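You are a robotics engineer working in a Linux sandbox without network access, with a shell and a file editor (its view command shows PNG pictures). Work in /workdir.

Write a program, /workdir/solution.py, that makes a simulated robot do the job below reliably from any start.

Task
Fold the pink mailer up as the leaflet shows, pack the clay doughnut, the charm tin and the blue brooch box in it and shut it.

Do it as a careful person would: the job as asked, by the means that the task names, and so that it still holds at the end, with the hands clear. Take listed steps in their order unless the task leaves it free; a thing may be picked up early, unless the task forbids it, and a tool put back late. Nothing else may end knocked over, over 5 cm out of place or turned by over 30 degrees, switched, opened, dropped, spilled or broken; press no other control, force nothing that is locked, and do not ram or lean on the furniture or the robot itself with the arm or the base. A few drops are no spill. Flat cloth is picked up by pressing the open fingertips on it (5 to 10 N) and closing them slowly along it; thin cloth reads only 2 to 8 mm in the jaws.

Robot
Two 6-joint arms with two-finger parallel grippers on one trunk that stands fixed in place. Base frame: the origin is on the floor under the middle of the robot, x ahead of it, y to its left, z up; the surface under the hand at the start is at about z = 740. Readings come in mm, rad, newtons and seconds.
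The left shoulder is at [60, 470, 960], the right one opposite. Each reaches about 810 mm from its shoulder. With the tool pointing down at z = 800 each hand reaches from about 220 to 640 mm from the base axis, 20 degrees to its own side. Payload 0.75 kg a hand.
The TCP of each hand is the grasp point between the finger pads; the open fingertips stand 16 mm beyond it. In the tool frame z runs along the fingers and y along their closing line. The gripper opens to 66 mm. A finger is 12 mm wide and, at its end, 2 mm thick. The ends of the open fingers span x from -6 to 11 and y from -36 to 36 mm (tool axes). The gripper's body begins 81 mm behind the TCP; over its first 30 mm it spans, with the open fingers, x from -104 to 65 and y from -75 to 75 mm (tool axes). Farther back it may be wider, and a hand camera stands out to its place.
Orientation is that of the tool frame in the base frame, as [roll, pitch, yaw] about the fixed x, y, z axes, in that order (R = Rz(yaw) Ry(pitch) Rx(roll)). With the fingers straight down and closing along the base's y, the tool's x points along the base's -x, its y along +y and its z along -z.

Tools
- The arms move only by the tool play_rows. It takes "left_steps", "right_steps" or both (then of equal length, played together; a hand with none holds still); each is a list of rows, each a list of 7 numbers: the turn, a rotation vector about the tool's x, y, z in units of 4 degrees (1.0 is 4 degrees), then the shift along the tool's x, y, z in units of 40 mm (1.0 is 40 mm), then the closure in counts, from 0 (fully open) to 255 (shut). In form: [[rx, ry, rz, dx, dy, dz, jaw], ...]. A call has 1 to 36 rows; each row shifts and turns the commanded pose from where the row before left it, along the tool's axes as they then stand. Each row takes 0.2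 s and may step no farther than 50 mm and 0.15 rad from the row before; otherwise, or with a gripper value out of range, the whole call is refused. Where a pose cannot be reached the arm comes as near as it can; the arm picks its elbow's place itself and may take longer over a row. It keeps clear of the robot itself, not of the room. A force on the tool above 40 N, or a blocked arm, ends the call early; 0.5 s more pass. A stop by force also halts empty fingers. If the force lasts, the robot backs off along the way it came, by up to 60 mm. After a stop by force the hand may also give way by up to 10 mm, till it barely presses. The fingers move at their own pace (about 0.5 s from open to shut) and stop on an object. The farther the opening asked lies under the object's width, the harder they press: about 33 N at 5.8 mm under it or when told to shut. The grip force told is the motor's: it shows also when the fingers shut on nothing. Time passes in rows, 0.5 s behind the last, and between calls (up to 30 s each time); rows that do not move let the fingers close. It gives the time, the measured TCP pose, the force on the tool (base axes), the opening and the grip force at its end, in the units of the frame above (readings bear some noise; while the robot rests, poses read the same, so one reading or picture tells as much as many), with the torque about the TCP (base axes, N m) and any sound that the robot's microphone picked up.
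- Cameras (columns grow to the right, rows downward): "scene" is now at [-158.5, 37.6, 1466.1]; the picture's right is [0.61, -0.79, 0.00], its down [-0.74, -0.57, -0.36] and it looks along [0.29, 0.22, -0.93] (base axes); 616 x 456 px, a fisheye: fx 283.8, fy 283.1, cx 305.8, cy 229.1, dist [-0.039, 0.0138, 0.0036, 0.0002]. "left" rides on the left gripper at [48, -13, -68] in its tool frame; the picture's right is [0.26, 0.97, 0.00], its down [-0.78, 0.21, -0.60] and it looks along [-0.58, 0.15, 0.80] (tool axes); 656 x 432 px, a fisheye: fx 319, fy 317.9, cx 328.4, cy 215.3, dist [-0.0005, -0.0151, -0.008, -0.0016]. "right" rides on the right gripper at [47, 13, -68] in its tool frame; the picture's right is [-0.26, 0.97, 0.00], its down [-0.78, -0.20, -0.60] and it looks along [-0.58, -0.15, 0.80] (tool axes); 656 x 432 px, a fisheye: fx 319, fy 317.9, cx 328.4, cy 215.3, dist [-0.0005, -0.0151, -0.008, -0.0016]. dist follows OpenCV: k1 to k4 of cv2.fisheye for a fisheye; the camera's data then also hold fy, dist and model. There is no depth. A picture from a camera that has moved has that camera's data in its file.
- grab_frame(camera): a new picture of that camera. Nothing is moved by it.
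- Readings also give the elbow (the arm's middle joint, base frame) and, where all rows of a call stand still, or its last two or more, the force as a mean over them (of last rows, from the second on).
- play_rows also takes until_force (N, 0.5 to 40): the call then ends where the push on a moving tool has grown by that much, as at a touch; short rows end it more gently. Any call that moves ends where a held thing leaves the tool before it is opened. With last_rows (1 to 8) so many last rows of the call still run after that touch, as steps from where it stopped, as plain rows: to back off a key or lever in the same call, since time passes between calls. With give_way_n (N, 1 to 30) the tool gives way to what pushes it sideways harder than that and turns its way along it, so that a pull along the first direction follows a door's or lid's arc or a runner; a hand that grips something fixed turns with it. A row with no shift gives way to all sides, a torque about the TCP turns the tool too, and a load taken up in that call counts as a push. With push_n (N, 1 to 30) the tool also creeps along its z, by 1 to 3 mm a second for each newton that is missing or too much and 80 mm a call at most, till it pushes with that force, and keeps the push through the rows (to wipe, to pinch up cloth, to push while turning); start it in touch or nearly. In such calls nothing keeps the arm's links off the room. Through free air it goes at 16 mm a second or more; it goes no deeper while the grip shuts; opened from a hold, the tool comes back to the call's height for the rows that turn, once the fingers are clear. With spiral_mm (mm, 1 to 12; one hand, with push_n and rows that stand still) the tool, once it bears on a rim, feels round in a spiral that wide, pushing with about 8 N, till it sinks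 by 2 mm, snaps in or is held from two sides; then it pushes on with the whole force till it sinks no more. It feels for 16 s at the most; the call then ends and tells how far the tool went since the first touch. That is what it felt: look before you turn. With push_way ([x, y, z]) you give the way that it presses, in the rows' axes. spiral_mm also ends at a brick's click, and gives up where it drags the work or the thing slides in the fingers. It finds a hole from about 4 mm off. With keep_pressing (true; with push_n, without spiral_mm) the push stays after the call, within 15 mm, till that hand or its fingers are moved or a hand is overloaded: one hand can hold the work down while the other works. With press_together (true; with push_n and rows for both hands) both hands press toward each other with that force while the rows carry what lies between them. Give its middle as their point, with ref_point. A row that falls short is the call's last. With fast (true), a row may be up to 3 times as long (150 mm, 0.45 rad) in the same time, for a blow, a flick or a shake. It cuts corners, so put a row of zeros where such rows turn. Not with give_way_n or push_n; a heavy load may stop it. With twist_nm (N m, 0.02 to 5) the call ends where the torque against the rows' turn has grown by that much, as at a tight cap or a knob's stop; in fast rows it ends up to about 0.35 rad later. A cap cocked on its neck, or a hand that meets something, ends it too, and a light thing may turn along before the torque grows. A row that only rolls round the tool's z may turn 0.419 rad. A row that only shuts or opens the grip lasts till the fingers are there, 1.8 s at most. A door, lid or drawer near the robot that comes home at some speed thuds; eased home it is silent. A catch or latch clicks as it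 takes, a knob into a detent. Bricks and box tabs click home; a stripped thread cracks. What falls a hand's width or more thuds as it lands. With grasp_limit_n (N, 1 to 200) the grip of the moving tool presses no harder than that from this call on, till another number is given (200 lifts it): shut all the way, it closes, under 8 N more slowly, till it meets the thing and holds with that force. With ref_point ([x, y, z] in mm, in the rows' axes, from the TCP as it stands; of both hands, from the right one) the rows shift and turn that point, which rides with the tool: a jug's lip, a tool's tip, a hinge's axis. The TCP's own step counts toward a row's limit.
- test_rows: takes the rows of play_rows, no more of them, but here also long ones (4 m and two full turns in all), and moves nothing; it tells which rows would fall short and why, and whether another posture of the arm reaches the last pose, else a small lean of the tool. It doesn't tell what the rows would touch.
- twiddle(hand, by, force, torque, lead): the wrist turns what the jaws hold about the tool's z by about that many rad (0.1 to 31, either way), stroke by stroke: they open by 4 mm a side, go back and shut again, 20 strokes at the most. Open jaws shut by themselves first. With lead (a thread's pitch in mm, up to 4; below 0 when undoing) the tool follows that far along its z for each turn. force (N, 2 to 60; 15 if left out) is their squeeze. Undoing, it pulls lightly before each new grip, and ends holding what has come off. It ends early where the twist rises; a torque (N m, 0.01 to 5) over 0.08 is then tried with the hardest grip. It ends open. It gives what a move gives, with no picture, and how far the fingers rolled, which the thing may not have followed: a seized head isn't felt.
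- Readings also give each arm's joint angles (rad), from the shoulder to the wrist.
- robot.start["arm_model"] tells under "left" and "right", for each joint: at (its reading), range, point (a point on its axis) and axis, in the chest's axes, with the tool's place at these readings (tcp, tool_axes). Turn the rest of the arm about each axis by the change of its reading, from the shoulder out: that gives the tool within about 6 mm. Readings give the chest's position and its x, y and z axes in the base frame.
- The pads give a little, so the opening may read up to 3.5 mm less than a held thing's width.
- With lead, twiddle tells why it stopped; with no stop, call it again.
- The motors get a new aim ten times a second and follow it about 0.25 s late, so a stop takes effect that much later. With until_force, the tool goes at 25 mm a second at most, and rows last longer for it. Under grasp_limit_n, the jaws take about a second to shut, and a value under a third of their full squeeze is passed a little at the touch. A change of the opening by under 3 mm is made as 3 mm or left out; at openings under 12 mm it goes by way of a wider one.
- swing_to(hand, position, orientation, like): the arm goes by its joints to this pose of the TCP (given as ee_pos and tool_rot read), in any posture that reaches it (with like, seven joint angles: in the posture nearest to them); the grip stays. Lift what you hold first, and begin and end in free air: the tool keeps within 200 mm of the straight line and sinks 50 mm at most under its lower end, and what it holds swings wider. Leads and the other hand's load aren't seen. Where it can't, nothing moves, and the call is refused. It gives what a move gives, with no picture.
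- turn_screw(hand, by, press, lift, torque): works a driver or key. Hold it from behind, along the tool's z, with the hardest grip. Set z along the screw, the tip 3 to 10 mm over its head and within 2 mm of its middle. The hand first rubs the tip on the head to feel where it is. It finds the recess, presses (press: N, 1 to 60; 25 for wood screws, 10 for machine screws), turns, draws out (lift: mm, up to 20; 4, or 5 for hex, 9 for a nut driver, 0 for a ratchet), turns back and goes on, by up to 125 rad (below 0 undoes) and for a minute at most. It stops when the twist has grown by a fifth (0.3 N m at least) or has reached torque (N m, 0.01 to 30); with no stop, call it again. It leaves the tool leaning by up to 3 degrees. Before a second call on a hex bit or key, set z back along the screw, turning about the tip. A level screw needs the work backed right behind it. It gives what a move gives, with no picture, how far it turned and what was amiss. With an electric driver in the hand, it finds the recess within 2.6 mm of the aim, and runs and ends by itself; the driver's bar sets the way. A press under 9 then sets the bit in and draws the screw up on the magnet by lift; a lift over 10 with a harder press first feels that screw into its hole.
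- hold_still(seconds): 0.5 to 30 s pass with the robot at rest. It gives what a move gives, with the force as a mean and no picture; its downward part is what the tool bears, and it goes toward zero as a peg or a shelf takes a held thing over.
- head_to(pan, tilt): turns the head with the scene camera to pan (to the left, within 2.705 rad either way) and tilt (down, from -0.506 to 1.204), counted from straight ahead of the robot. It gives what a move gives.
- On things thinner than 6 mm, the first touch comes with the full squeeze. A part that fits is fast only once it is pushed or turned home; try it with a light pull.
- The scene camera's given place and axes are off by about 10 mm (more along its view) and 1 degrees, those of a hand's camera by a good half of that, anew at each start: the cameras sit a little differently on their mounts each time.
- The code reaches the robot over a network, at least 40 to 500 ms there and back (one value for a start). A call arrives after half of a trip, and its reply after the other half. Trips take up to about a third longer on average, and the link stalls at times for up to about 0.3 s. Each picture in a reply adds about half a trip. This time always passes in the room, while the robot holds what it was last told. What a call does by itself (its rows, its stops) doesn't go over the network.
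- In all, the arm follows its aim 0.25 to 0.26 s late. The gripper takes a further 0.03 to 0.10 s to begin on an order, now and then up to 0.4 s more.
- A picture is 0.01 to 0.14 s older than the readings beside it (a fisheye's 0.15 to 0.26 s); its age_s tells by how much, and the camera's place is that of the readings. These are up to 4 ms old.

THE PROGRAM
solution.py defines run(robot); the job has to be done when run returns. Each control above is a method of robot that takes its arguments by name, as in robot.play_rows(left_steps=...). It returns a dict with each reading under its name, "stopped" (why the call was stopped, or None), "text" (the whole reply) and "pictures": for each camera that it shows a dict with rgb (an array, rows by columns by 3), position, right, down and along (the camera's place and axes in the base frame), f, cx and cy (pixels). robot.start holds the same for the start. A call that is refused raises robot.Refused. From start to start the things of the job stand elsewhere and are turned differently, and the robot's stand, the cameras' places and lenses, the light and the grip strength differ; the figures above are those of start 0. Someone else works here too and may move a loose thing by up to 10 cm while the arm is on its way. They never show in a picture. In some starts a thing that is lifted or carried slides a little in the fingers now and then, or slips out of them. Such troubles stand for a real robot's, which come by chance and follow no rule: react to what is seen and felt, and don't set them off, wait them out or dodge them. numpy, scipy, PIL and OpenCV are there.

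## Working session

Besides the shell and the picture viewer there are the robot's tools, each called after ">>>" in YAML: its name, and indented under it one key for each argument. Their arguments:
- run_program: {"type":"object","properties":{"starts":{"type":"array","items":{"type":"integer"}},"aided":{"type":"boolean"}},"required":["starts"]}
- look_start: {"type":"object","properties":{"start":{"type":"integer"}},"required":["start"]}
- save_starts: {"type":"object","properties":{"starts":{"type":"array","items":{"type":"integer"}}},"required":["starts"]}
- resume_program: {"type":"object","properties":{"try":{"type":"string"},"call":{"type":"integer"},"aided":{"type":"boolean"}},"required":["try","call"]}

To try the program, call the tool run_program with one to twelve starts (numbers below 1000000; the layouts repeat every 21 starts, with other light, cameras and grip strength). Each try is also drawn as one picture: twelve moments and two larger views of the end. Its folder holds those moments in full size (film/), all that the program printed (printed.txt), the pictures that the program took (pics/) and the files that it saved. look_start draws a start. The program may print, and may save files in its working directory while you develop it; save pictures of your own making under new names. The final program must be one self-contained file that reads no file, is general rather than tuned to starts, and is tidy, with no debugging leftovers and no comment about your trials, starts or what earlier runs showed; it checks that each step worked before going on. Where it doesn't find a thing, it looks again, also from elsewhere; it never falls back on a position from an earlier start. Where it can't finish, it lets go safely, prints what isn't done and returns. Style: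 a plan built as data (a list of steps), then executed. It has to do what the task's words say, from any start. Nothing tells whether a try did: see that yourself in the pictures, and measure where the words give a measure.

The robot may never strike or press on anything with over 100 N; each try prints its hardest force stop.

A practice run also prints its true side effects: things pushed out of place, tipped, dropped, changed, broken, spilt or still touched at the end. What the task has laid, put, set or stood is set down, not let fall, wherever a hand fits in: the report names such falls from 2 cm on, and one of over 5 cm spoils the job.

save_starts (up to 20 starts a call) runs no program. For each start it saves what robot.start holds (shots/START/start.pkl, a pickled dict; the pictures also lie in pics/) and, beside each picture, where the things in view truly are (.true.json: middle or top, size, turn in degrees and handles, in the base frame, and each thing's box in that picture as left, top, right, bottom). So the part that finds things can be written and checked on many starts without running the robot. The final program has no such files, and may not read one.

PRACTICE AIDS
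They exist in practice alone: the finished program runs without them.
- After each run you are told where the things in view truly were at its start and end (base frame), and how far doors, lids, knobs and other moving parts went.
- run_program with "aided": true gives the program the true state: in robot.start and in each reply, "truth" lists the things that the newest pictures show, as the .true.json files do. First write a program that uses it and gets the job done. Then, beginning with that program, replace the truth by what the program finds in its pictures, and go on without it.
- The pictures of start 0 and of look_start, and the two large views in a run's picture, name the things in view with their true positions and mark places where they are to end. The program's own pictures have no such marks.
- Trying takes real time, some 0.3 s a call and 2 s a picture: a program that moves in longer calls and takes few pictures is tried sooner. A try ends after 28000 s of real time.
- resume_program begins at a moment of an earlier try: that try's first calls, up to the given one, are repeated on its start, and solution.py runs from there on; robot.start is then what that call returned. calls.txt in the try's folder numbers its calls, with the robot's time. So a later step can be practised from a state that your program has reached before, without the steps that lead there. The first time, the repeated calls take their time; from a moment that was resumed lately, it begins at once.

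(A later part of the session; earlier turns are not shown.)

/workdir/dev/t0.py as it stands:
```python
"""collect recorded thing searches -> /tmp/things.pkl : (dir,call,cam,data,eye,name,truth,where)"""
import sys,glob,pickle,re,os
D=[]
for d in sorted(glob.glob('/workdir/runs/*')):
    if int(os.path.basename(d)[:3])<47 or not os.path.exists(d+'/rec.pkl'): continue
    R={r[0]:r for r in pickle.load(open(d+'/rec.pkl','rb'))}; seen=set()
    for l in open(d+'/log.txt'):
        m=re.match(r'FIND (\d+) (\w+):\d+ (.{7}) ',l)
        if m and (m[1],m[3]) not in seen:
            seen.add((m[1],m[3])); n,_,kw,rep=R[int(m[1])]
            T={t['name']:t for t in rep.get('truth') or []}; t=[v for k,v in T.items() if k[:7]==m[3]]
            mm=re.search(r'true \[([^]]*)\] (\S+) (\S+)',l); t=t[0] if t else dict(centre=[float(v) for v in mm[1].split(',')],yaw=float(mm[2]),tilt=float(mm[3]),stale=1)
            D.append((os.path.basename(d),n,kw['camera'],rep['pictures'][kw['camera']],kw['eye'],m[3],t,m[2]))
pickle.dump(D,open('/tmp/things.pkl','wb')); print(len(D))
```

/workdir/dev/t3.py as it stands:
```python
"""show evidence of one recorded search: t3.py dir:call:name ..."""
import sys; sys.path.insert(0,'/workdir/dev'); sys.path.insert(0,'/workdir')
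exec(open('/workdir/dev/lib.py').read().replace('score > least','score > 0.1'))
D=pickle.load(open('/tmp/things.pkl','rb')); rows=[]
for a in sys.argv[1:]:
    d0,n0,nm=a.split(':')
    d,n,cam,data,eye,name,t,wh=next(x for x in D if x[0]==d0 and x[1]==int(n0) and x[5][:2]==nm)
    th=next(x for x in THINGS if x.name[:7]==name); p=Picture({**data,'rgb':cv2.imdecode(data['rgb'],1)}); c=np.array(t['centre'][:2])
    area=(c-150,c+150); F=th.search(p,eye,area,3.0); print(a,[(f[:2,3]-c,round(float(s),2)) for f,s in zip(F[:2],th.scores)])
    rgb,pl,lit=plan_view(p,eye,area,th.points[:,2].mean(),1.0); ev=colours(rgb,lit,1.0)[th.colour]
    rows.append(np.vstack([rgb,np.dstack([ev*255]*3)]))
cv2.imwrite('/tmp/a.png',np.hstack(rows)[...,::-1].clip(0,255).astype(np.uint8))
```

```bash
cd /workdir && cat src/g_fold.py
```

```text
# ---------------------------------------------------------------- steps: holding the mailer still

INSIDE = 20, -65, 90        # the attitude of a hand that presses on the floor between the raised walls
UPRIGHT = 0, -90, 0, -20    # that of a hand on a side wall, pitched away from the lid


def press_floor(hand, spot, axes, force, rise=30):
    """Pin the mailer to the table with the shut fingertips."""
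    if hand.holding == "floor":
        hand.go(hand.here(), hand.here(up=rise), hand.at((*spot, rise + 2), axes), speed=120)
    else:
        let_go(hand)
        hand.fly(hand.at((-30, 150, 110), axes, 0))
        hand.look()
        hand.go(hand.at((spot[0] - 8, spot[1] + 25, 85), axes), hand.at((*spot, 22), axes))
    hand.holding = "floor"
    hand.work(hand.at((*spot, 6.5), axes), hand.at((*spot, 6.5), axes, force=-force * Z))


def pinch_wall(hand):
    """Hold the mailer by the finished side wall."""
    def astride(height, opening, force=0):
        return hand.at((-25, 85, height), (0, -90, 0, pitch), opening, -force * Z)

    pitch, low = (-20, 25) if hand.job.folds["tuck"] < 25 else (-36, 41)
    if hand.holding != "wall":
        let_go(hand)
        hand.fly(hand.at((-30, 170, 130), (10, -90, 0, pitch), 34))
        hand.go(astride(90, 34))
        hand.look()
        hand.go(astride(70, 34), astride(low, 34), speed=100)
        hand.settle(1.2)
        hand.holding = "wall"
        hand.work(*[astride(low, 0)] * 4, astride(low, 0, 14))
        require(4 < hand.arm.opening < 13, "the side wall is not between the fingers")


def shift(hand, goal):
    """Slide the mailer by its side wall."""
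    pinch_wall(hand)
    if astray(hand.job.place, goal) > 11:
        tip = goal @ inverse(hand.job.place) @ hand.arm.aim.tip
        hand.work(hand.here(force=-2 * Z), Aim(tip, force=-2 * Z), Aim(tip, force=-14 * Z), speed=60)
        hand.job.place = pose(hand.arm.miss * (1, 1, 0)) @ goal


def keep_near(job, goal):
    """Fetch a mailer that stands far from where it is to be worked on."""
    if astray(job.place, goal) < 32:
        return
    holders = [hand for hand in job.hands.values() if hand.wall_locked]
    if holders:
        holder = max(holders, key=lambda hand: SIDE[hand.name] * (job.place + goal)[1, 3])
        let_go(holder.other)
        holder.other.park()
        shift(holder, goal)
        let_go(holder)
        holder.look()
    elif job.folds["left outer"] < 10:
        slide(job, goal)


def hold_still(hand, spot):
    if hand.wall_locked:
        pinch_wall(hand)
    elif hand.holding != "floor" or np.linalg.norm(hand.outer_finger()[:2] - spot) > 12:
        press_floor(hand, spot, INSIDE, 18)


def on_side_wall(hand, height, down=0, opening=40, y=71, x=0):
    """Both fingers laid across the top of a side wall, or of the ears that stand in its place."""
    return hand.at((x, y, height), (55, -90, -90), opening, -down * Z)


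def bear_on_wall(hand):
    """Keep the mailer from sliding without reaching into it."""
    hand.fly(on_side_wall(hand, 130, y=170))
    hand.go(on_side_wall(hand, 66, 0, 14, 83, -38))
    hand.holding = "top"
    hand.work(*[on_side_wall(hand, 54, 8, 14, 83, -38)] * 2)


def span_ears(hand):
    """Hold the front and the back wall just short of upright by drawing their folded ears together."""
    def draw(share):
        hand.work(*[on_side_wall(hand, 52 - 12 * share, 5 + 9 * share, 44 - 31 * share)] * 2, speed=30)

    let_go(hand)
    hand.fly(on_side_wall(hand, 110, 0, 44, 130))
    hand.look()
    hand.go(on_side_wall(hand, 68, 0, 44))
    hand.settle()
    hand.holding = "top"
    for share in (0, 0.3, 0.55):
        draw(share)
    for _ in range(2):
        hand.expect(["back", "front"], (72 + 14 * share, 74 + 14 * share))
        hand.job.look(*CAMERAS)
        lack = 86.3 - 0.7 * (hand.job.folds["back"] + 0.7 * hand.job.folds["lid"]) - 0.3 * hand.job.folds["front"]
        if lack < 1:
            break
        share = min(share + lack / 20, 1.1)
        draw(share)


def let_go(hand):
    if hand.holding == "floor":
        hand.go(hand.here(), hand.here(up=50, back=35))
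    elif hand.holding == "wall":
        hand.go(hand.here(0), hand.here(30), hand.here(30), hand.here(30, up=65), speed=100)
    elif hand.holding == "top":
        hand.go(hand.here(), hand.here(up=45), speed=50)
    if hand.holding:
        hand.holding = None
        hand.go(Aim(pose(hand.job.place[:3, :3] @ (hand.flip * (-15, 100, 30))) @ hand.arm.aim.tip))
        hand.stand_by()


# ---------------------------------------------------------------- steps: front and back wall

END = {"front": -1, "back": 1}
ON_FLAT = {"front": (WORKPLACE, (4, -25), (30, -95, -70)), "back": (NEAR_LEFT, (-5, -30), (40, -35, -90))}


def skim(hand, x, y, z, force=(0, 0, 0), lean=14):
    """An aim for the outer finger of the open hand, which points inward."""
    return hand.at((x, y, z), (lean, -90, 0), OPEN, force, 1)


def edge_height(hand, flap, x, y):
    return carry(panel_frames(hand.job.folds)[hand.crease(flap)], hand.flip * (x, y, 0))[2]


def get_under(hand, flaps, x, edge, length, lift, raised):
    """Lift a flat flap by friction on its cut edge, which leaves it a little bent, then slip a finger under it."""
    def feel(y, lean):
        return [skim(hand, x, y + 5, 0, lean=lean), skim(hand, x, y + 5, 0, -Z, lean)] + [
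            skim(hand, x, y, z, -3.5 * Y, lean) for z in np.linspace(0, 2.4, 7)]

    def arc(z, push=3.5, lean=14, inset=0):
        a = np.degrees(np.arcsin(z / (length - inset)))
        return skim(hand, x, felt - length + (length - inset) * cos(a), 1.3 + z,
                    (0, -push * cos(a), min(z / 20, 1) - push * sin(a)), lean)

    hand.fly(skim(hand, x, edge + 12, 60))
    hand.look()
    for _ in range(3):
        hand.go(skim(hand, x, edge + 8, 12))
        hand.look()
        hand.go(skim(hand, x, edge + 6, 9))
        hand.settle(2.5)
        felt = edge
        if edge_height(hand, flaps[-1], x, edge) < 3.5:
            hand.work(*feel(edge, 14), speed=20)
            felt = np.clip(hand.outer_finger()[1], edge - 3, edge + 3)
            steps = np.linspace(0, lift, 2 + lift // 5)[1:]
            hand.work(arc(1.6), arc(2.2), *map(arc, steps), speed=30)
            hand.rig.rest(1)
            hand.work(*[arc(z) for z in steps[-2::-1] if z > 7], arc(6), arc(6, 1.5), arc(6, 0),
                      skim(hand, x, felt + 9, 7), speed=30)
        hand.work(*feel(felt - 0.5, 18), speed=20)
        hand.work(arc(4, 3, 25, 2), arc(8, 3, 35, 4), arc(10, 2, 48, 7), arc(10, 1, 58, 10))
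        hand.expect(flaps, raised, np.zeros(len(flaps)))
        hand.look()
        if edge_height(hand, flaps[-1], x, edge) > 8:
            return
        hand.go(skim(hand, x, edge + 12, 14, lean=40), skim(hand, x, edge + 12, 40))
    raise Trouble(f"the finger does not get under the {hand.crease(flaps[-1])}")


def raise_wall(job, wall, most):
    """Push the front or the back wall up from below; it springs about half way back."""
    hand, holder, s, ear = job.hands["left"], job.hands["right"], END[wall], wall + " ear"
    if job.fold(wall) > 42:
        return
    place, spot, axes = ON_FLAT[wall]

    def pushing(angle, share=1.0):
        force = share * np.interp(angle, (0, 12, 30, 55, 80, 105), (0, 6, 6, 4, 4, 7))
        pitch = min(1.2 * angle, 30) if wall == "back" else min(angle, 20)
        off = 1.5 + np.interp(angle - pitch, (0, 30, 70), (0, 4.5, 8))
        point = s * (FRONT + 48 * cos(angle) + off * sin(angle)), 70, 1.5 + 48 * sin(angle) - 1.5 * cos(angle)
        return hand.at(point, (58, -90, 0, -s * pitch), OPEN, force * np.array([-s * sin(angle), 0, cos(angle)]), 1)

    def together(aims, speed):
        against = [holder.here(force=(-0.5 * aim.force[0], 0, -23)) for aim in aims]
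        job.rig.move({hand.name: aims, holder.name: against}, speed, False)

    slide(job, place, 16 if wall == "back" else 8)
    press_floor(holder, (spot[0], spot[1] + 12), axes, 16, 40)
    way_in = [skim(hand, s * x, y, 7, -2 * Y, 58) for x, y in ((85, 122), (96, 104), (103, 90), (104, 70))]
    way_in.append(skim(hand, s * 104, 70, 7, -0.5 * Y, 58))
    if job.folds[wall] < 14:
        get_under(hand, [ear], s * 80, 137.7, 52.7, 28, 19)
        press_floor(holder, (s * 40, 120), axes, 12)
        hand.look()
    else:
        hand.fly(skim(hand, s * 85, 160, 60, lean=58))
        hand.go(skim(hand, s * 85, 150, 7, lean=58))
    hand.work(*way_in)
    press_floor(holder, spot, axes, 23, 40)
    hand.expect([wall, ear], (max(job.folds[wall], 14), 30))
    job.look("left", "right")
    hand.expect([wall, ear], (52, 12), (25, 12), (3, 12), (3, 45))
    for angle in np.linspace(20, most, 3):
        together([pushing(angle - 8), pushing(angle)], 40)
    job.rig.rest(4)
    together([pushing(0.75 * most, 0.5), pushing(0.25 * most, 0)], 60)
    hand.go(skim(hand, s * 100, 170, most / 5 + 3, lean=58), skim(hand, s * 60, 180, 85, lean=30))
    hand.look()
    require(job.fold(wall) > 42, f"the {wall} wall has not come up")


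def set_wall(job, wall):
    """Grip the wall's end and bend it well past upright, so that it stays nearly upright."""
    hand, s = job.hands["left"], END[wall]
    if job.fold(wall) > 68:
        return
    steepest = 72 if wall == "front" else 50

    def grip(angle, opening=0, force=0, radius=46, y=73):
        point = s * (FRONT + radius * cos(angle)), y, 1.5 + radius * sin(angle)
        return hand.at(point, (52, -90, -90, s * (90 - np.clip(angle, steepest, 133))), opening, -force * Z)

    keep_near(job, WORKPLACE)
    let_go(hand.other)
    hand.bend_wrist(-1)
    hand.fly(grip(max(job.folds[wall], steepest) + 6, 36, 0, 105, 150))
    hand.look()
    angle = job.folds[wall] + 6
    hand.go(grip(max(angle, steepest + 6), 36, 0, 105, 150), grip(angle + 2, 36, 0, 62, 99), grip(angle, 36), speed=80)
    hand.settle()
    start = max(job.folds[wall], steepest - 4)
    hand.work(grip(start, 20), *[grip(start)] * 3)
    hand.expect([wall, wall + " ear"], (78, 0), (55, 10))
    for angle in np.linspace(start, 135, 4)[1:]:
        hand.work(*[grip(a, 0, np.interp(a, (start, 90, 135), (3, 7, 11))) for a in (angle - 16, angle - 8, angle)])
    job.rig.rest(10)
    hand.work(*[grip(angle, 0, force) for angle, force in ((120, 6), (105, 3), (90, 1), (79, 0))])
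    hand.work(grip(79, 36), grip(79, 36), grip(79, 36, 0, 105, 150), speed=100)
    hand.go(hand.at((0, 200, 120), (52, -90, -90)))
    hand.look()
    require(job.fold(wall) > 68, f"the {wall} wall does not stay up")


# ---------------------------------------------------------------- steps: ears and side walls

SIDE_FLAPS = ["outer", "top", "inner"]


def fold_ear(job, side, wall, least):
    """Sweep an ear in with the shut fingers, well past square, unless it stands at that angle already."""
    hand, s, ear = job.hands[side], END[wall], wall + " ear"
    if hand.fold(ear) > least:
        return

    def behind(angle, height, share=1.0, gap=5, radius=38):
        frame = panel_frames({wall: upright, "left " + ear: angle})["left " + ear]
        point = carry(frame, (s * (FRONT + height - 5), EAR_CREASE + radius, -gap))
        return hand.at((*point[:2], height), (52, -80, 0), 0, 2 * share * (frame[:3, 2] - Z * (not stiff)))

    keep_near(job, WORKPLACE)
    hand.bend_wrist(1)
    let_go(hand)
    hand.other.bend_wrist(1)
    hold_still(hand.other, (-10, 12))
    stiff = hand.other.holding == "wall"
    upright, most = (88, 156 + 4 * s) if stiff else (80, 142)
    before, rest = job.folds[hand.crease(ear)], 0.4 * most + 35
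    start = np.clip(before - 22, 0, 45)
    hand.fly(hand.at((s * (70 - start), 175, 80), (52, -80, 0), 0))
    hand.look()
    hand.go(behind(start, 40, 0, 24 - start / 4, 80), behind(start, 36, 0, 22 - start / 4), speed=100)
    hand.expect([ear], *np.linspace(rest, before, 4))
    sweep = np.linspace(start, most, int((most - start) / 11))[1:]
    hand.work(*[behind(angle, np.interp(angle, (60, most), (36, 24))) for angle in sweep], speed=50)
    job.rig.rest(6)
    hand.work(behind(rest + 36, 21, 0.7), behind(rest + 18, 17, 0.4), behind(rest, 14, 0), speed=50)
    hand.work(behind(rest - 12, 14, 0), behind(rest - 28, 14, 0, 8), hand.at((s * 16, 150, 68), (52, -80, 0)), speed=80)
    hand.go(hand.at((min(s * 30, 0), 175, 90), (45, -80, 0)))
    hand.look()
    require(hand.fold(ear) > least, f"the {hand.crease(ear)} does not stay in")


def raise_side(job, side):
    hand = job.hands[side]
    if hand.fold("outer") > 30:
        return

    def pushing(angle, share=1.0, radius=100):
        return skim(hand, -8, SIDEWALL + radius * cos(angle) + 2 * sin(angle), 1.5 + radius * sin(angle),
                    2.6 * share * np.array([0, -sin(angle), cos(angle)]), 58)

    keep_near(job, WORKPLACE)
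    hold_still(hand.other, (-4, 38))
    get_under(hand, SIDE_FLAPS, -8, 200, 55, 16, (6, 3.5, 3))
    hand.expect(SIDE_FLAPS, (46, 1, 1), (84, 1, 1), (20, 1, 1), (5, 20, 20), (2, 1, 1))
    for angle in (30, 60, 88):
        hand.work(pushing(angle - 20), pushing(angle - 10), pushing(angle), speed=50)
    job.rig.rest(4)
    hand.work(pushing(75, 0.6), pushing(60, 0.2), pushing(45, 0), pushing(35, 0), pushing(35, 0, 135), speed=80)
    job.look(side, "scene")
    require(hand.fold("outer") > 30, f"the {side} side wall has not come up")


def astride_side(hand, height, width=10, opening=0, down=0, lean=0):
    return hand.at((0, SIDEWALL + 1 - width / 2, height), (lean, *UPRIGHT[1:]), opening, -down * Z)


def roll_over(hand):
    """Roll the inner wall over the ears and pinch it against the outer one."""
    def axes(lean):
        return lean, -90, 0, -20 * np.clip((56 - lean) / 40, 0, 1)

    def on_inner(outer, bend, radius, lean, opening, push=0, down=0):
        top = min(0.8 * bend, 95)
        frame = panel_frames({"left outer": outer, "left top": top, "left inner": bend - top})["left inner"]
        return hand.at(carry(frame, (-4, 148.2 + radius, -1)), axes(lean), opening, push * frame[:3, 2] - down * Z, -1)

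    def on_outer(outer, radius, lean, opening, push=0, down=0):
        frame = panel_frames({"left outer": outer})["left outer"]
        return hand.at(carry(frame, (-4, SIDEWALL + radius, 0)), axes(lean), opening, push * frame[:3, 2] - down * Z, 1)

    hand.fly(hand.at((-6, 200, 85), (50, -90, 0), OPEN, finger=-1))
    hand.look()
    outer, bent = min(hand.fold("outer") - 6, 44), 0
    if hand.crease("outer") in hand.job.worked:
        bent = max(hand.fold("top") + hand.fold("inner") - 12, 0)
    hand.expect(SIDE_FLAPS, (90, 76, 103), (54, 40, 66), (85, 60, 60), (50, 10, 70), (46, 20, 20))
    if bent < 45:
        hand.work(on_inner(outer, bent, 44, 50, OPEN), on_inner(65, bent, 42, 52, OPEN, 1),
                  on_inner(90, bent, 40, 54, OPEN, 2, 1))
        hand.work(*[on_inner(outer, bend, 38, *rest) for outer, bend, *rest in (
            (92, 22, 54, OPEN, 4, 2), (92, 45, 52, OPEN, 4, 1), (92, 68, 42, 64, 5, 0),
            (90, 90, 28, 58, 0, 5), (90, 112, 14, 52, 0, 5), (90, 135, 4, 44, 0, 5)) if bend > bent])
        hand.work(astride_side(hand, 15, 30, 36, 2, 3))
    else:       # once creased, the inner wall no longer draws the outer one up: the other finger has to do that
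        hand.work(on_outer(outer - 12, 80, 50, OPEN), on_outer(outer - 12, 42, 50, OPEN),
                  on_outer(70, 42, 42, OPEN, 2), on_outer(90, 42, 30, 60, 4))
        hand.work(on_outer(90, 40, 16, 48, 5, 2), on_outer(90, 34, 8, 42, 5, 6))
        hand.work(on_outer(90, 26, 3, 36, 4, 6), on_outer(90, 15, 3, 32, 2, 4))
    require(hand.arm.miss[2] < 9, f"the {hand.name} inner wall does not roll over")
    hand.work(*[astride_side(hand, 15, width, lean=3) for width in (22, 14, 10, 10, 10)])
    require(hand.arm.opening < 13, f"the {hand.name} inner wall does not go down behind the ears")


def draw_down(hand):
    """Rock the pinched side wall and slide down it, which draws the inner wall's tabs into their slots."""
    for lean in (-5, -8, -11):
        hand.work(astride_side(hand, 15, down=6, lean=4), *[astride_side(hand, 14, down=10, lean=lean)] * 3)
        if "click" in hand.rig.heard:
            break
        hand.work(*[astride_side(hand, 14, down=10, lean=lean)] * 4, grasp_limit_n=7)
        for height, down in ((11, 16), (9, 20)):
            hand.work(*[astride_side(hand, height, down=down, lean=lean)] * 3)
        if "click" in hand.rig.heard or hand.other.holding == "wall" or lean < -10:
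            break
        hand.work(*[astride_side(hand, 12, 10, opening, lean=lean) for opening in (0, 14, 14)],
                  *[astride_side(hand, 18, 10, opening, lean=5) for opening in (14, 14, 0, 0, 0)], grasp_limit_n=200)
    hand.work(*[astride_side(hand, 12, 10, opening, lean=-4) for opening in (0, 14, 14, 24, 24)], grasp_limit_n=200)
    if "click" in hand.rig.heard:
        hand.work(astride_side(hand, 75, 10, 24), speed=80)
    else:       # a wall that springs open would wedge itself between narrow jaws
        hand.work(*[astride_side(hand, *stage) for stage in ((15, 30, 40), (15, 30, 40), (40, 40, 60), (90, 20, OPEN))])
    hand.go(hand.at((-25, 140, 115), UPRIGHT))


def lock_side(job, side):
    """Close a side wall, and press on its top with the sides of both fingers until the tabs click."""
    hand = job.hands[side]
    if hand.wall_locked:
        return
    keep_near(job, WORKPLACE)
    if "click" not in job.rig.heard:
        if hand.other.wall_locked:
            pinch_wall(hand.other)
        else:
            span_ears(hand.other)
        roll_over(hand)
        draw_down(hand)
    hand.fly(on_side_wall(hand, 110, y=135))
    hand.look()
    if hand.fold("outer") < 78:
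        job.rig.heard = ""
        raise Trouble(f"the {side} side wall has sprung open")
    hand.go(on_side_wall(hand, 62))
    for down in (6, 11, 15):
        hand.work(*[on_side_wall(hand, 52, down)] * 2)
        if job.rig.heard.count("click") > 1:
            break
    hand.work(on_side_wall(hand, 52), on_side_wall(hand, 75), speed=60)
    require("click" in job.rig.heard, f"the tabs of the {side} wall have not clicked home")
    job.rig.heard = ""
    job.lock({hand.crease(name): angle for name, angle in zip(
        SIDE_FLAPS + ["front ear", "back ear", "front", "back"], (89.5, 90, 90, 89.5, 89.5, 89, 89))})
    hand.go(on_side_wall(hand, 110, y=160))
    if hand.other.holding == "top":
        for ear in ("front ear", "back ear"):
            hand.other.expect([ear], 72, 95, 45)
        let_go(hand.other)


# ---------------------------------------------------------------- steps: the lid

LID_HINGE = np.array([FRONT, 0, 54.7])
LID_LENGTH = TUCK - LID


def turn_wing(job, side):
    """Grip a wing of the upright lid from above and turn it forward."""
    hand = job.hands[side]
    if hand.fold("wing") > 50:
        return

    def grip(angle, opening=0, back=0):
        radius = 24 + back * sin(28)
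        point = FRONT - radius * sin(angle), WING_CREASE + radius * cos(angle), 126 + back * cos(28)
        return hand.at(point, (28, angle - 90, angle - 90), opening)

    let_go(hand)
    shift(hand.other, BOX_PLACES[side])
    start = max(job.folds[hand.crease("wing")], 0)
    hand.fly(grip(start, 36, 70))
    hand.look()
    hand.go(grip(start, 36, 50), grip(start, 36), speed=80)
    hand.settle()
    hand.work(*[grip(start)] * 4)
    hand.expect(["wing"], 65, 35, 0)
    hand.work(*map(grip, np.linspace(start, 115, 13)[1:]))
    job.rig.rest(3)
    hand.work(*map(grip, (100, 85, 66)))
    hand.work(grip(66, 30), grip(66, 30), grip(66, 30, 70), speed=80)
    hand.go(astride_wing(hand, 62, 30, 10, up=40))
    hand.look()
    require(hand.fold("wing") > 50, f"the {side} wing has not turned")


def astride_wing(hand, angle, back=0, spare=0, push=0, up=0):
    """The jaws round the outside of the corner between the lid and a wing that stands at that angle."""
    half = angle / 2
    inward = -np.array([cos(half), sin(half), 0])
    point = (FRONT, WING_CREASE, 120 + up) + (31 * sin(half) - 1.5 * cos(half) - 4.5 - back) * inward
    return hand.at(point, (27, half - 180, half - 180), min(OPEN, 62 * cos(half) + 3 * sin(half) + spare), push * inward)


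def set_wing(job, side):
    """Pinch the wing nearly flat against the lid, so that it springs back to square."""
    hand = job.hands[side]
    if hand.fold("wing") > 85:
        return
    shift(hand.other, BOX_PLACES[side])
    if hand.outer_finger()[1] > 160:
        hand.fly(hand.at((60, 170, 180), (20, -100, -90), OPEN))
    hand.go(astride_wing(hand, 62, 30, 10, up=40))
    hand.look()
    start = job.folds[hand.crease("wing")]
    hand.go(astride_wing(hand, start, 12, 10), speed=80)
    hand.settle()
    hand.work(astride_wing(hand, start, 0, 10), astride_wing(hand, start, 0, 3), astride_wing(hand, start, push=1), speed=30)
    hand.expect(["wing"], 94, 65)
    hand.work(*[astride_wing(hand, angle, push=1) for angle in np.linspace(start, 158, 15)[1:]])
    job.rig.rest(6)
    hand.work(*[astride_wing(hand, angle) for angle in (140, 120, 100, 88)], astride_wing(hand, 88, 4, 16),
              astride_wing(hand, 88, 14, 16), astride_wing(hand, 88, 34, 16, up=40), speed=60)
    hand.go(hand.at((50, 150, 190), (15, -100, -90), OPEN))
    hand.look()
    require(hand.fold("wing") > 85, f"the {side} wing does not stay square")


def turn_tuck(job):
    hand = job.hands["left"]
    if job.fold("tuck") > 50:
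        return

    def grip(angle, opening=0, radius=22, down=0):
        point = LID_HINGE + (-radius * sin(angle), 0.47 * (radius - 22), LID_LENGTH + radius * cos(angle))
        return hand.at(point, (25, -90, -90, -angle), opening, -down * Z)

    shift(hand.other, BOX_PLACES["left"])
    let_go(hand.other)
    start = max(job.folds["tuck"], 0)
    hand.fly(hand.at((60, 120, 240), (20, -100, -100), 40), grip(start, 40, 62))
    job.look("left", "right")
    hand.go(grip(start, 40, 60), grip(start, 40), speed=80)
    hand.settle()
    hand.work(*[grip(start)] * 4, grip(start, down=8))
    hand.expect(["tuck"], 58, 30, 0)
    hand.work(*[grip(angle, down=8) for angle in np.linspace(start, 100, 15)[1:]])
    job.rig.rest(10)
    hand.work(grip(88, down=5), grip(75, down=3), grip(61))
    hand.work(grip(61, 30), grip(61, 30), grip(61, 30, 75), speed=80)
    hand.go(hand.at((-20, 170, 210), (25, -90, -90, -30)))
    hand.stand_by()
    job.look("left", "right")
    require(job.fold("tuck") > 50, "the tuck flap has not turned")


def on_tuck(hand, lid, tuck, pitch, opening, push=0, up=0):
    """The front finger on the tuck flap, pushing along the lid so that the flap bends and the lid does not."""
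    point = carry(panel_frames({"back": 90, "lid": lid, "tuck": tuck})["tuck"], (TUCK + 31 - tuck / 25, 0, 0))
    along = np.array([-sin(lid), 0, cos(lid)])
    return hand.at(point + (2.5 + up) * along, (32, -90, -90, pitch - lid), opening, -push * (along + X / 7), -1)


def astride_tuck(hand, lid, down, spare):
    """The jaws round the outside of the corner between the lid and the tuck flap, which is bent to 110 degrees."""
    corner, slope = LID_HINGE + LID_LENGTH * np.array([-sin(lid), 0, cos(lid)]), lid + 55
    point = corner - 19.4 * np.array([cos(slope), 0, sin(slope)])
    return hand.at(point, (np.interp(lid, (10, 50), (32, 20)), -90, -90, 90 - slope), 35.5 + spare, -down * Z)


def watch_lid(hand):
    let_go(hand)
    hand.go(hand.at((-55, 200, 115), (30, -90, -90)))


def pinch_tuck(job):
    """Pinch the tuck flap past square; gives by how much the jaws then stand wider than reckoned."""
    hand = job.hands["left"]
    hand.go(on_tuck(hand, job.folds["lid"], job.folds["tuck"], job.folds["lid"] - 15, 56, up=40))
    job.look("left", "right")
    lid, tuck = job.folds["lid"] + job.folds["back"] - 90, job.folds["tuck"]
    require(tuck > 35, "the tuck flap has been bent open")
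    bowed = min(lid + 7, 60)
    if lid > 10:
        bear_on_wall(hand.other)
    hand.go(on_tuck(hand, lid, tuck, 22, 56, up=12))
    hand.settle(1.5)
    hand.work(on_tuck(hand, lid, tuck, 24, 56, 1), on_tuck(hand, lid + 4, tuck + 8, 28, 56, 3),
              on_tuck(hand, lid + 6, 80, 34, 56, 6), on_tuck(hand, lid + 6, 95, 39, 54, 7),
              on_tuck(hand, lid + 6, 95, 40, 46, 7), speed=30)
    for spare in (2, -1.5, -5, -8.5):
        hand.work(*[astride_tuck(hand, bowed, 4 * cos(lid), spare)] * 2, speed=30)
        if hand.other.holding:
            watch_lid(hand.other)
        hand.expect(["lid", "tuck"], (bowed, 110), (lid, tuck))
        job.look("left", "right")
        require(job.fold("tuck") > 85, "the fingers have slipped off the tuck flap")
        if job.fold("tuck") > 113.5:
            break
    require(job.fold("tuck") > 107, "the tuck flap does not bend past square")
    return spare


def tuck_in(job):
    """Carry the pinched tuck flap down behind the front wall, easing the mailer away from the robot on the way."""
    hand, spare = job.hands["left"], pinch_tuck(job)
    angles = np.arange(56, min(job.folds["lid"], 50) + 3, -6)[::-1]
    step, arc = X * max(BOX_PLACES["left"][0, 3] - job.place[0, 3], 0) / len(angles), []
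    for angle in angles:
        job.place = pose(step) @ job.place
        arc.append(astride_tuck(hand, angle, np.interp(angle, (10, 55), (5, 3)), spare))
    hand.expect(["lid", "tuck"], (75, 100), (75, 68), (45, 66), (30, 66), (15, 66), (2, 64))
    for tighter in (0, 3.5, 7):
        hand.work(*arc, *[astride_tuck(hand, angle, 3, spare - tighter) for angle in (56, 62, 68, 73)])
        if hand.arm.miss[2] < 4:
            return
        arc = [astride_tuck(hand, 56, 3, spare - tighter)]
    hand.work(*arc)
    raise Trouble("the lid's flaps catch on the walls")


def shut_lid(job):
    hand = job.hands["left"]

    def on_lid(lid, opening=OPEN, pitch=10, down=0, up=2):
        point = LID_HINGE + 83 * np.array([-sin(lid), 0, cos(lid)]) + up * np.array([cos(lid), 0, sin(lid)])
        return hand.at(point, (20, -90, -90, pitch), opening, -down * Z, 1)

    def tucked():
        return job.fold("lid") > 66 and job.fold("lid") + job.fold("tuck") > 160

    if job.fold("lid") < 10:
        keep_near(job, BOX_PLACES["left"])
    hand.other.stand_by()
    watch_lid(hand.other)
    hand.fly(hand.at((0, 150, 240), (25, -90, -90, -15), 56))
    if job.fold("lid") > 66:
        hand.expect(["tuck"], 177 - job.fold("lid"), 66)
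    if tucked():
        hand.go(on_lid(job.folds["lid"], up=20))
    else:
        tuck_in(job)
        pinched = hand.arm.aim.opening
        hand.work(*[on_lid(75, min(pinched + 3.5 * n, OPEN), 6 * n - 38, 3) for n in range(1, 9)], speed=30)
        job.look(*CAMERAS)
        require(tucked(), "the tuck flap has not gone in behind the front wall")
    hand.expect(["lid", "tuck"], (91, 89), (77, 100), (55, 62))
    for lid, down in ((82, 5), (87, 7), (90, 8), (91, 11)):
        hand.work(on_lid(lid, hand.arm.aim.opening, down=down), speed=30)
        require(hand.arm.miss[2] < 6, "something keeps the lid from going down")
    job.rig.rest(8)
    hand.work(hand.here(up=80), speed=60)
    hand.stand_by()
    job.rig.rest(3)
    job.look(*CAMERAS)
    require(job.fold("lid") > 82 and tucked(), "the lid does not stay shut")
```

```bash
cd /workdir && cat src/f_prepare.py src/h_plan.py
```

```text
# ---------------------------------------------------------------- steps: getting ready

SURVEY_POSES = (((20, 70, 190), (0, 0, -60)), ((0, 80, 110), (25, -100, -150)),
                ((60, 60, 110), (25, -130, -20)), ((30, 90, 90), (30, -10, -90)))
NEAR_LEFT = on_table(335, 45, 0)        # where the left arm is strong enough to raise the back wall and the lid
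WORKPLACE = on_table(374, -6, -2)       # where both hands reach all round the mailer
BOX_PLACES = {"left": on_table(365, 50, 0), "right": on_table(345, -20, 0)}     # where that hand reaches all of it


def find_blank(job):
    job.park()
    for pan, tilt in ((0, 0.85), (0.5, 1.0), (-0.5, 1.0)):
        job.rig.turn_head(pan, tilt)
        picture = job.rig.picture("scene")
        place = search_mailer(picture, picture.told, {}, range(-180, 180, 3))
        if pan:
            job.rig.turn_head(0, 0.85)
        if place is not None:
            return place
    raise Trouble("the flat mailer is not in sight")


def calibrate(job):
    """Learn from the flat blank, whose shape is known, where the fingers and the cameras really are."""
    job.place = find_blank(job)
    survey = Survey(job.rig.arms, job.place)
    for name, hand in job.hands.items():
        x, y = np.clip(job.place[0, 3], 300, 400), np.clip(job.place[1, 3] * SIDE[name], -130, 330)
        seen = 0
        for offset, axes in SURVEY_POSES:
            hand.fly(hand.over_table(np.add((x, y, 0), offset), axes))
            job.rig.rest()
            seen += survey.add(name, job.rig.picture(name))
            survey.solve()
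        hand.park()
        require(seen >= 3, f"the {name} camera does not find the flat mailer")
    survey.add_fingers()
    require(survey.solve() < 1, "the sightings of the flat mailer do not agree")
    job.place = survey.places[-1]
    aim_scene_camera(job)
    job.survey = survey


def aim_scene_camera(job):
    fit = Fit([job.view("scene")], job.mailer, np.full(3 + len(CREASES), 0.3))
    require(fit.sound, "the head camera does not find the flat mailer")
    job.scene_nudge, job.scene_spread = job.scene_nudge + fit.eye_nudges[0], (2, 2.5)


def slide_path(start, goal):
    """Places of the blank on its way, on which it goes sideways sooner than forward."""
    shift, turning = (goal - start)[:2, 3], heading(inverse(start) @ goal)
    return [on_table(*(start[:2, 3] + shift * (t ** 2 if shift[0] > 0 else t, t)), heading(start) + t * turning)
            for t in np.linspace(0, 1, 9)]


def swept(start, goal):
    return np.concatenate([carry(place, RIM_POINT[::4])[:, :2] for place in slide_path(start, goal)])


def distance(points, place):
    return np.linalg.norm(np.reshape(points, (-1, 2)) - place[:2], axis=1).min(initial=np.inf)


def easiest(name, points):
    """The most upright attitude in which a hand has leeway at all these points of the room."""
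    def rating(axes):
        room = min(leeway(name, pose(point, attitude(name, *axes))) for point in points)
        return min(room, 25) - 0.3 * axes[0] - 0.01 * abs(axes[2] + 60)

    leans = [(0, 0)] + [(lean, toward) for lean in (8, 16, 24, 32, 40) for toward in (-130, -95, -60, -25)]
    return max(((lean, toward, roll) for lean, toward in leans for roll in range(-210, 91, 15)), key=rating)


def drag(job, goal, press):
    """Drag the mailer under the tips of both hands, which press on its flat side flaps."""
    rig, path = job.rig, slide_path(job.place, goal)
    spots = {"left": (15, 120, 0), "right": (15, -150, 0)}
    axes = {name: easiest(name, [carry(place, spot) for place in path[::4]]) for name, spot in spots.items()}

    def over(name, place, height, force=(0, 0, 0)):
        outward = 0.8 * max(height - 18, 0) * SIDE[name]
        point = carry(place, spots[name]) + (0, outward, height + 3 * sin(axes[name][0]))
        return Aim(pose(point, attitude(name, *axes[name])), 0, force)

    def pull(name, a, b):
        return press * (0.38 * unit(carry(b, spots[name]) - carry(a, spots[name])) - Z)

    rig.move({name: over(name, path[0], 130) for name in SIDE}, 200, curved=True)
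    rig.move({name: over(name, path[0], 18) for name in SIDE})
    job.look(*CAMERAS)
    rig.move({name: [over(name, path[0], 4), over(name, path[0], 4, -press * Z)] for name in SIDE}, 30, False)
    rig.move({name: [over(name, b, 4, pull(name, a, b)) for a, b in zip(path, path[1:])] for name in SIDE}, 50, False)
    rig.move({name: [over(name, goal, 4), over(name, goal, 60)] for name in SIDE}, 50)
    job.place = goal


def astray(place, goal):
    off = inverse(goal) @ place
    return max(np.linalg.norm(off[:2, 3]), 4 * abs(heading(off)))


def slide(job, goal, tolerance=8):
    """Bring the mailer to within that many mm of a place, while its side flaps still lie flat."""
    for press in (8, 10, 12, 14, 16):
        if astray(job.place, goal) < tolerance:
            return
        for hand in job.hands.values():
            let_go(hand)
            hand.bend_wrist(1)
        drag(job, goal, press)
        job.rig.move({name: hand.at((-20, 225, 150), (10, -90, -90), OPEN) for name, hand in job.hands.items()},
                     200, curved=True)
        job.look(*CAMERAS, anywhere=True)
    raise Trouble("the mailer does not slide to where the hands reach it")


def resurvey(job, aims):
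    """Sight the flat blank from these aims, which also refines the calibration."""
    job.rig.move(aims, 200, curved=True)
    job.rig.rest()
    seen = [job.survey.add(name, job.rig.picture(name)) for name in aims]
    if job.survey.solve() > 1 or not all(seen):
        job.survey.forget_last_place()
        raise Trouble("the flat mailer is not where it was")
    job.place = job.survey.places[-1]


def refine_calibration(job):
    left = job.hands["left"]
    slide(job, NEAR_LEFT, 20)
    job.survey.places.append(job.place)
    for point, axes in (((0, 150, 150), (10, -90, -90)), ((-22, 150, 70), (45, -95, 0))):
        resurvey(job, {name: hand.at(point, axes, OPEN) for name, hand in job.hands.items()})
    left.bend_wrist(-1)
    resurvey(job, {"left": left.at((30, 130, 80), (45, -100, -80))})
    for hand in job.hands.values():
        hand.stand_by()
    aim_scene_camera(job)


# ---------------------------------------------------------------- steps: the three things

GRIP_HEIGHT = 7.0
WITHIN_REACH = (200, -600), (720, 600)
SIDINGS = (420, 400), (325, 400), (500, 450), (410, 500), (315, 500), (565, 395), (555, 490), (480, 535)
WORK_ZONE = 335         # the hands come close to the table within this far of the robot's middle line


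def around(place, reach):
    return place[:2, 3] - reach, place[:2, 3] + reach


def leaning(degrees, lean):
    """Tool axes that point toward that bearing, with the camera ahead and the jaws level."""
    return turn(Z * np.radians(degrees)) @ attitude("left", lean, 0, 180)


def locate(job, thing):
    """Find a thing on the table with the head camera, or else with the hands' cameras."""
    def search(camera):
        view = job.view(camera)
        return thing.search(view.picture, view.eye, WITHIN_REACH, 4.0)

    job.park()
    found = search("scene")
    for name, y in (("right", 300), ("left", 380), ("right", 60), ("left", 140)):
        if not found:
            job.hands[name].fly(job.hands[name].over_table((400, y, 270), (0, 0, -10)))
            found = search(name)
            job.park()
    require(found, f"the {thing.name} is not in sight")
    job.things[thing.name] = found[0]


def look_closely(hand, thing):
    """Find a thing again under the hand, and tell how far it lies from where it was thought to be."""
    job, view = hand.job, hand.job.view(hand.name)
    before = job.things.pop(thing.name)
    found = thing.search(view.picture, view.eye, around(before, 150), 3.0)
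    found = found and thing.search(view.picture, view.eye, around(found[0], 90), 1.5)
    require(found, f"the {thing.name} is not where it was")
    job.things[thing.name] = found[0]
    change = inverse(before) @ found[0]
    return np.linalg.norm(change[:2, 3]) + 30 * abs(sin(heading(change)))


def ease(job, thing, name, tip):
    """How well a hand at a thing keeps clear of its limits, the other things, the leaflet and the wall."""
    others = [other[:2, 3] for other_name, other in job.things.items() if other_name != thing.name]
    points = carry(tip, OPEN_HAND - TIP)
    room = min(distance(others, point) for point in points[points[:, 2] < TABLE + 30]) - 32
    beyond = max((points[:, 0] - 0.3 * (points[:, 2] - TABLE)).max() - 570, points[:, 1].max() - 580, 0)
    return min(leeway(name, tip), 20) + 2 * min(room, 5) - 0.3 * beyond - 0.5 * abs(joints(name, tip)[5])


def choose_grip(job, thing, leans):
    """The hand, the pose of its fingertips, the lean and the width with which a thing is best taken."""
    place = job.things[thing.name]

    def rating(grip):
        name, tip, lean, width = grip
        return ease(job, thing, name, tip) - 0.2 * abs(lean - 5) - 0.6 * width + 0.03 * SIDE[name] * (place[1, 3] - 80)

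    def possible(name, tip):
        if len(upright) and (SIDE[name] * (place - job.place)[1, 3] < -40
                             or cdist(carry(tip, OPEN_HAND - TIP), upright).min() < 9):
            return False
        return leeway(name, tip) > 8

    card = np.concatenate([carry(frame, rim[0][::2]) for frame, rim in zip(job.mailer.frames, RIMS.values())])
    upright = card[card[:, 2] > TABLE + 35]
    grips = [(name, pose(carry(place, GRIP_HEIGHT * Z), leaning(heading(place) + degrees, lean)), lean, width)
             for name in SIDE for degrees, width in thing.grips() for lean in leans]
    return max((grip for grip in grips if possible(*grip[:2])), key=rating, default=None)


def pick_up(job, thing, leans):
    """Take a thing and lift it; gives the hand and its lean."""
    for _ in range(4):
        grip = choose_grip(job, thing, leans)
        require(grip, f"the {thing.name} is out of reach")
        name, tip, lean, _ = grip
        hand, thought = job.hands[name], job.things[thing.name]
        hand.other.park()
        hand.fly(Aim(pose(30 * Z) @ tip @ pose(-70 * Z), OPEN))
        if look_closely(hand, thing) < 20:
            break
    for back in (38, 0):
        place = job.things[thing.name]
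        turning = (heading(inverse(thought) @ place) + 90) % 180 - 90
        aimed = pose(carry(place, GRIP_HEIGHT * Z), turn(Z * np.radians(turning)) @ tip[:3, :3])
        hand.go(Aim(aimed @ pose(-back * Z)), speed=80)
        require(not back or look_closely(hand, thing) < 7, f"the {thing.name} has been moved")
    take(hand, thing)
    del job.things[thing.name]
    carry_through(hand, thing, hand.here(up=14, back=20))
    return hand, lean


def take(hand, thing):
    require(hand.arm.miss[2] < 6, f"the fingers do not get down beside the {thing.name}")
    hand.settle()
    hand.shut_gently()
    require(thing.width - 6 < hand.arm.opening < thing.length + 6, f"the {thing.name} is not between the fingers")
    hand.taken_at = hand.arm.aim.tip


def carry_through(hand, thing, *aims, curved=False):
    hand.rig.move({hand.name: list(aims)}, 120, curved=curved)
    require(hand.arm.opening > thing.width - 9, f"the {thing.name} has slipped out of the fingers")


def set_down(hand, thing, tip):
    carry_through(hand, thing, Aim(pose(10 * Z) @ tip))
    hand.settle()
    hand.work(Aim(tip), Aim(tip, force=-2 * Z), speed=30)
    require(hand.arm.opening > thing.width - 9, f"the {thing.name} has slipped out of the fingers")
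    hand.taken_at = None
    hand.work(*[Aim(tip, hand.arm.opening + 9)] * 3, grasp_limit_n=200)


def set_aside(job, thing, keep_off):
    """Move a thing to a free spot beside the workplace, clear of these points."""
    hand, lean = pick_up(job, thing, range(-40, 41, 10))
    others = [place[:2, 3] for place in job.things.values()]
    spots = [hand.flip * (x, y, TABLE + GRIP_HEIGHT) for x, y in SIDINGS]
    spot = max(spots, key=lambda spot: min(distance(others, spot) - 35, distance(keep_off, spot), 60))
    tip = max((pose(spot, leaning(degrees, lean)) for degrees in range(0, 360, 10)),
              key=lambda tip: ease(job, thing, hand.name, tip) - abs(joints(hand.name, tip)[5] - hand.arm.motors[5]))
    carry_through(hand, thing, Aim(pose(32 * Z) @ tip))
    set_down(hand, thing, tip)
    job.things[thing.name] = on_table(*spot[:2], 0)
    hand.go(hand.here(back=30), hand.here(OPEN, back=70, up=30), speed=100)
    look_closely(hand, thing)
    hand.park()


def clear_workplace(job):
    path = swept(job.place, NEAR_LEFT)
    for _ in range(2 * len(THINGS)):
        for thing in THINGS:
            locate(job, thing)
        in_the_way = [thing for thing in THINGS for spot in [job.things[thing.name][:2, 3]]
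                      if abs(spot[1]) < WORK_ZONE or distance(path, spot) < 45]
        if not in_the_way:
            return
        set_aside(job, min(in_the_way, key=lambda thing: job.things[thing.name][:2, 3].sum()), path)
    raise Trouble("the workplace does not get clear")


# ---------------------------------------------------------------- steps: packing

SPOTS = {DOUGHNUT: (28, 0), TIN: (-18, -30), BROOCH_BOX: (-19, 31)}     # on the floor, clear of the lid's flaps


def lean_at(spot):
    return np.interp(spot[0], (-15, 25), (5, 28))


def over_mailer(job, spot, height, lean=None, opening=None, down=0):
    """An aim for a hand that comes leaning from the front, under the lid's flaps."""
    off_wall = turn(X * (spot[1] - np.clip(spot[1], -33, 33)) / 110 * (abs(spot[1]) < SIDEWALL))
    return Aim(job.place @ pose((*spot, height), off_wall @ leaning(0, lean or lean_at(spot))), opening, -down * Z)


def beside_mailer(hand, height=100):
    return over_mailer(hand.job, (-45, SIDE[hand.name] * 190), height, 28)


def way_in(job, spot, opening=None):
    return [over_mailer(job, (-21, spot[1]), 84, 28, opening), over_mailer(job, (min(spot[0], 5), spot[1]), 54, 26),
            over_mailer(job, spot, 36)]


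def look_inside(hand, things):
    """Where those of the things lie that are seen in the mailer."""
    job, seen = hand.job, {}
    hand.go(over_mailer(job, (-62, 0), 92, 33))
    view = job.view(hand.name)
    for thing in things:
        for place in thing.search(view.picture, view.eye, around(job.place, 150), 2.0, 0.36):
            spot = (inverse(job.place) @ place)[:2, 3]
            if (np.abs(spot) < (FRONT - 8, SIDEWALL - 16)).all():
                seen.setdefault(thing, spot)
    return seen


def bring(job, thing):
    """Carry a thing from the table to its spot in the mailer; gives the hand that did it."""
    spot = SPOTS[thing]
    leans = [lean_at(spot)]
    if choose_grip(job, thing, leans) is None:
        set_aside(job, thing, carry(job.place, RIMS["floor"][0] * 1.5)[:, :2])
    across = job.things[thing.name][1, 3]
    if abs(across) > 200:
        keep_near(job, BOX_PLACES["right" if across < 0 < spot[1] else "left"])
    hand, _ = pick_up(job, thing, leans)
    if hand.outer_finger()[1] < 220:
        carry_through(hand, thing, hand.here(up=25, back=25))
    carry_through(hand, thing, beside_mailer(hand, 80), curved=True)
    job.look(hand.name, "scene")
    carry_through(hand, thing, over_mailer(job, (-30, SIDE[hand.name] * 150), 84, 28), *way_in(job, spot))
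    set_down(hand, thing, over_mailer(job, spot, CARD + GRIP_HEIGHT).tip)
    job.packed.add(thing.name)
    hand.go(*way_in(job, spot)[::-1], speed=80)
    return hand


def shove(hand, start, goal):
    """Draw a thing over the mailer's floor by its top, while the other hand bears on a side wall."""
    job = hand.job
    bear_on_wall(hand.other)
    hand.go(*way_in(job, start, 0), speed=80)
    hand.work(*[over_mailer(job, spot, 22, down=down) for spot, down in ((start, 0), (start, 4), (goal, 4), (goal, 0))],
              speed=25)
    hand.go(*way_in(job, goal)[::-1], speed=80)
    let_go(hand.other)


def pack(job, thing):
    """Set a thing on its spot. One that has slipped and already lies in the mailer is drawn there."""
    hand, so_far = job.hands["left"], THINGS[:THINGS.index(thing) + 1]
    if thing.name not in job.things:
        hand.fly(beside_mailer(hand))
        if thing not in look_inside(hand, [thing]):
            hand.go(beside_mailer(hand))
            locate(job, thing)
    if thing.name in job.things:
        hand = bring(job, thing)
    for tries_left in range(4, -1, -1):
        seen = look_inside(hand, so_far)
        stray = next((one for one in reversed(seen) if distance(SPOTS[one], seen[one]) > 9), None)
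        if not (stray and tries_left):
            break
        if SIDE[hand.name] * seen[stray][1] < -25:
            hand.go(beside_mailer(hand))
            hand = hand.other
            hand.fly(beside_mailer(hand))
        shove(hand, seen[stray], SPOTS[stray])
    hand.go(beside_mailer(hand))
    require(thing.name in job.packed or thing in seen, f"the {thing.name} is not in the mailer")

# ---------------------------------------------------------------- the plan

PLAN = [
    ("find the mailer and calibrate on it", calibrate),
    ("clear a place to fold it", clear_workplace),
    ("slide it there", slide, NEAR_LEFT, 12),
    ("refine the calibration", refine_calibration),
    ("raise the back wall", raise_wall, "back", 92),
    ("raise the front wall", raise_wall, "front", 88),
    ("crease the front wall", set_wall, "front"),
    ("crease the back wall", set_wall, "back"),
    ("fold the right back ear in", fold_ear, "right", "back", 72),
    ("fold the right front ear in", fold_ear, "right", "front", 72),
    ("fold the left back ear in", fold_ear, "left", "back", 72),
    ("fold the left front ear in", fold_ear, "left", "front", 72),
    ("raise the left side wall", raise_side, "left"),
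    ("roll the left side wall over and lock it", lock_side, "left"),
    ("square the right back ear", fold_ear, "right", "back", 87),
    ("square the right front ear", fold_ear, "right", "front", 87),
    ("raise the right side wall", raise_side, "right"),
    ("roll the right side wall over and lock it", lock_side, "right"),
    ("turn the lid's right wing", turn_wing, "right"),
    ("crease the lid's right wing", set_wing, "right"),
    ("turn the lid's left wing", turn_wing, "left"),
    ("crease the lid's left wing", set_wing, "left"),
    ("fold the tuck flap", turn_tuck),
    ("pack the clay doughnut", pack, DOUGHNUT),
    ("pack the charm tin", pack, TIN),
    ("pack the blue brooch box", pack, BROOCH_BOX),
    ("shut the lid", shut_lid),
]
ATTEMPTS = 4


def carry_out(job, action, *arguments):
    """Do one step. After trouble, get clear, look again and try anew; gives the last trouble if it stays undone."""
    job.worked = {}
    for attempt in range(ATTEMPTS):
        try:
            if attempt:
                job.recover()
                if job.survey:
                    job.review()
            return action(job, *arguments)
        except (Trouble, job.rig.robot.Refused) as trouble:
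            complaint = trouble
    return complaint


def run(robot):
    job = Job(robot)
    for index, (_, *step) in enumerate(PLAN):
        complaint = carry_out(job, *step)
        if complaint:
            print(f"Stopped, because {complaint}. Not done: " + "; ".join(words for words, *_ in PLAN[index:]) + ".")
            carry_out(job, Job.recover)
            return
    print("The mailer is folded, packed and shut.")
```

```bash
cd /workdir && python3 dev/t0.py && time python3 dev/t2.py ch
```

```text
1884
('charm t', 'locat', True) 20 med 0.79 | low 0.65@0:52 0.74@20:211 0.75@20:194 0.75@20:160 | false 0.33@0:87(700,508) 0.31@0:34(700,508)
('charm t', 'look_', False) 437 med 0.85 | low 0.00@32:38 0.00@54:537 0.00@71:68 0.00@71:502 | false 0.89@59:67(500,-448) 0.85@74:38(550,-150)
('charm t', 'pack', False) 10 med 0.73 | low 0.00@30:560 0.00@32:604 0.00@35:515 0.22@31:557 | false 0.35@36:481(218,121) 0.34@35:515(350,81)
('charm t', 'searc', True) 224 med 0.80 | low 0.53@43:586 0.57@43:52 0.61@43:52 0.61@43:71 | false 0.41@24:34(696,20) 0.41@24:53(696,20)
('charm t', 'shot', True) 21 med 0.79 | low 0.00@5:0 0.33@3:0 0.39@15:0 0.42@19:0 | false 0.71@5:0(540,-176) 0.44@11:0(696,256)
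real	0m27.336s
user	0m24.304s
sys	0m0.458s
```

```bash
cd /workdir && grep -n "FIND.*charm" runs/057_start71/log.txt | head -30; python3 dev/t3.py 057_start71:68:ch 057_start71:502:ch; ls runs | grep -E "start(32|54)$"
```

```text
26:FIND 33 search:2 charm t c4.0 true [496.0, -37.0, 750.0] -91.0 0 [-4. -3.] -89 0.68;
49:FIND 53 search:2 charm t c4.0 true [496.0, -37.0, 750.0] -91.0 0 [-4. -3.] -89 0.67;
52:FIND 56 look_closely:4 charm t c3.0 true [496.0, -37.0, 750.0] -91.0 0 [-4.  0.] -89 0.70;
53:FIND 56 look_closely:5 charm t c1.5 true [496.0, -37.0, 750.0] -91.0 0 [-4.  0.] -89 0.74;
55:FIND 58 look_closely:4 charm t c3.0 true [496.0, -37.0, 750.0] -91.0 0 [-4.  0.] -89 0.67;
56:FIND 58 look_closely:5 charm t c1.5 true [496.0, -37.0, 750.0] -91.0 0 [-4.  0.] -89 0.75;
66:FIND 68 look_closely:4 charm t c3.0 true [498.0, -451.0, 750.0] -136.0 0
78:FIND 82 search:2 charm t c4.0 true [498.0, -451.0, 750.0] -136.0 0 [-6. -1.] -44 0.64;
493:FIND 502 look_closely:4 charm t c3.0 true [498.0, -451.0, 750.0] -136.0 0
504:FIND 515 look_inside:6 charm t c2.0 true [498.0, -451.0, 750.0] -136.0 0
508:FIND 519 search:2 charm t c4.0 true [498.0, -451.0, 750.0] -136.0 0 [-6. -1.] -44 0.64;
510:FIND 521 look_closely:4 charm t c3.0 true [498.0, -451.0, 750.0] -136.0 0 [0. 2.] -44 0.73;
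511:FIND 521 look_closely:5 charm t c1.5 true [498.0, -451.0, 750.0] -136.0 0 [0.  0.5] -44 0.75;
513:FIND 523 look_closely:4 charm t c3.0 true [498.0, -451.0, 750.0] -136.0 0 [0.  0.5] -44 0.49;
514:FIND 523 look_closely:5 charm t c1.5 true [498.0, -451.0, 750.0] -136.0 0 [0.  0.5] -44 0.61;
529:FIND 538 look_inside:6 charm t c2.0 true [358.0, 19.0, 753.0] 1.0 0 [-5.1 -1.8] -1 0.62;
553:FIND 559 look_inside:6 charm t c2.0 true [358.0, 19.0, 753.0] 1.0 0 [-5.2  0.8] -1 0.64;
057_start71:68:ch [(array([0., 0.]), 0.21)]
057_start71:502:ch [(array([0., 0.]), 0.15)]
050_start32
055_start54
```

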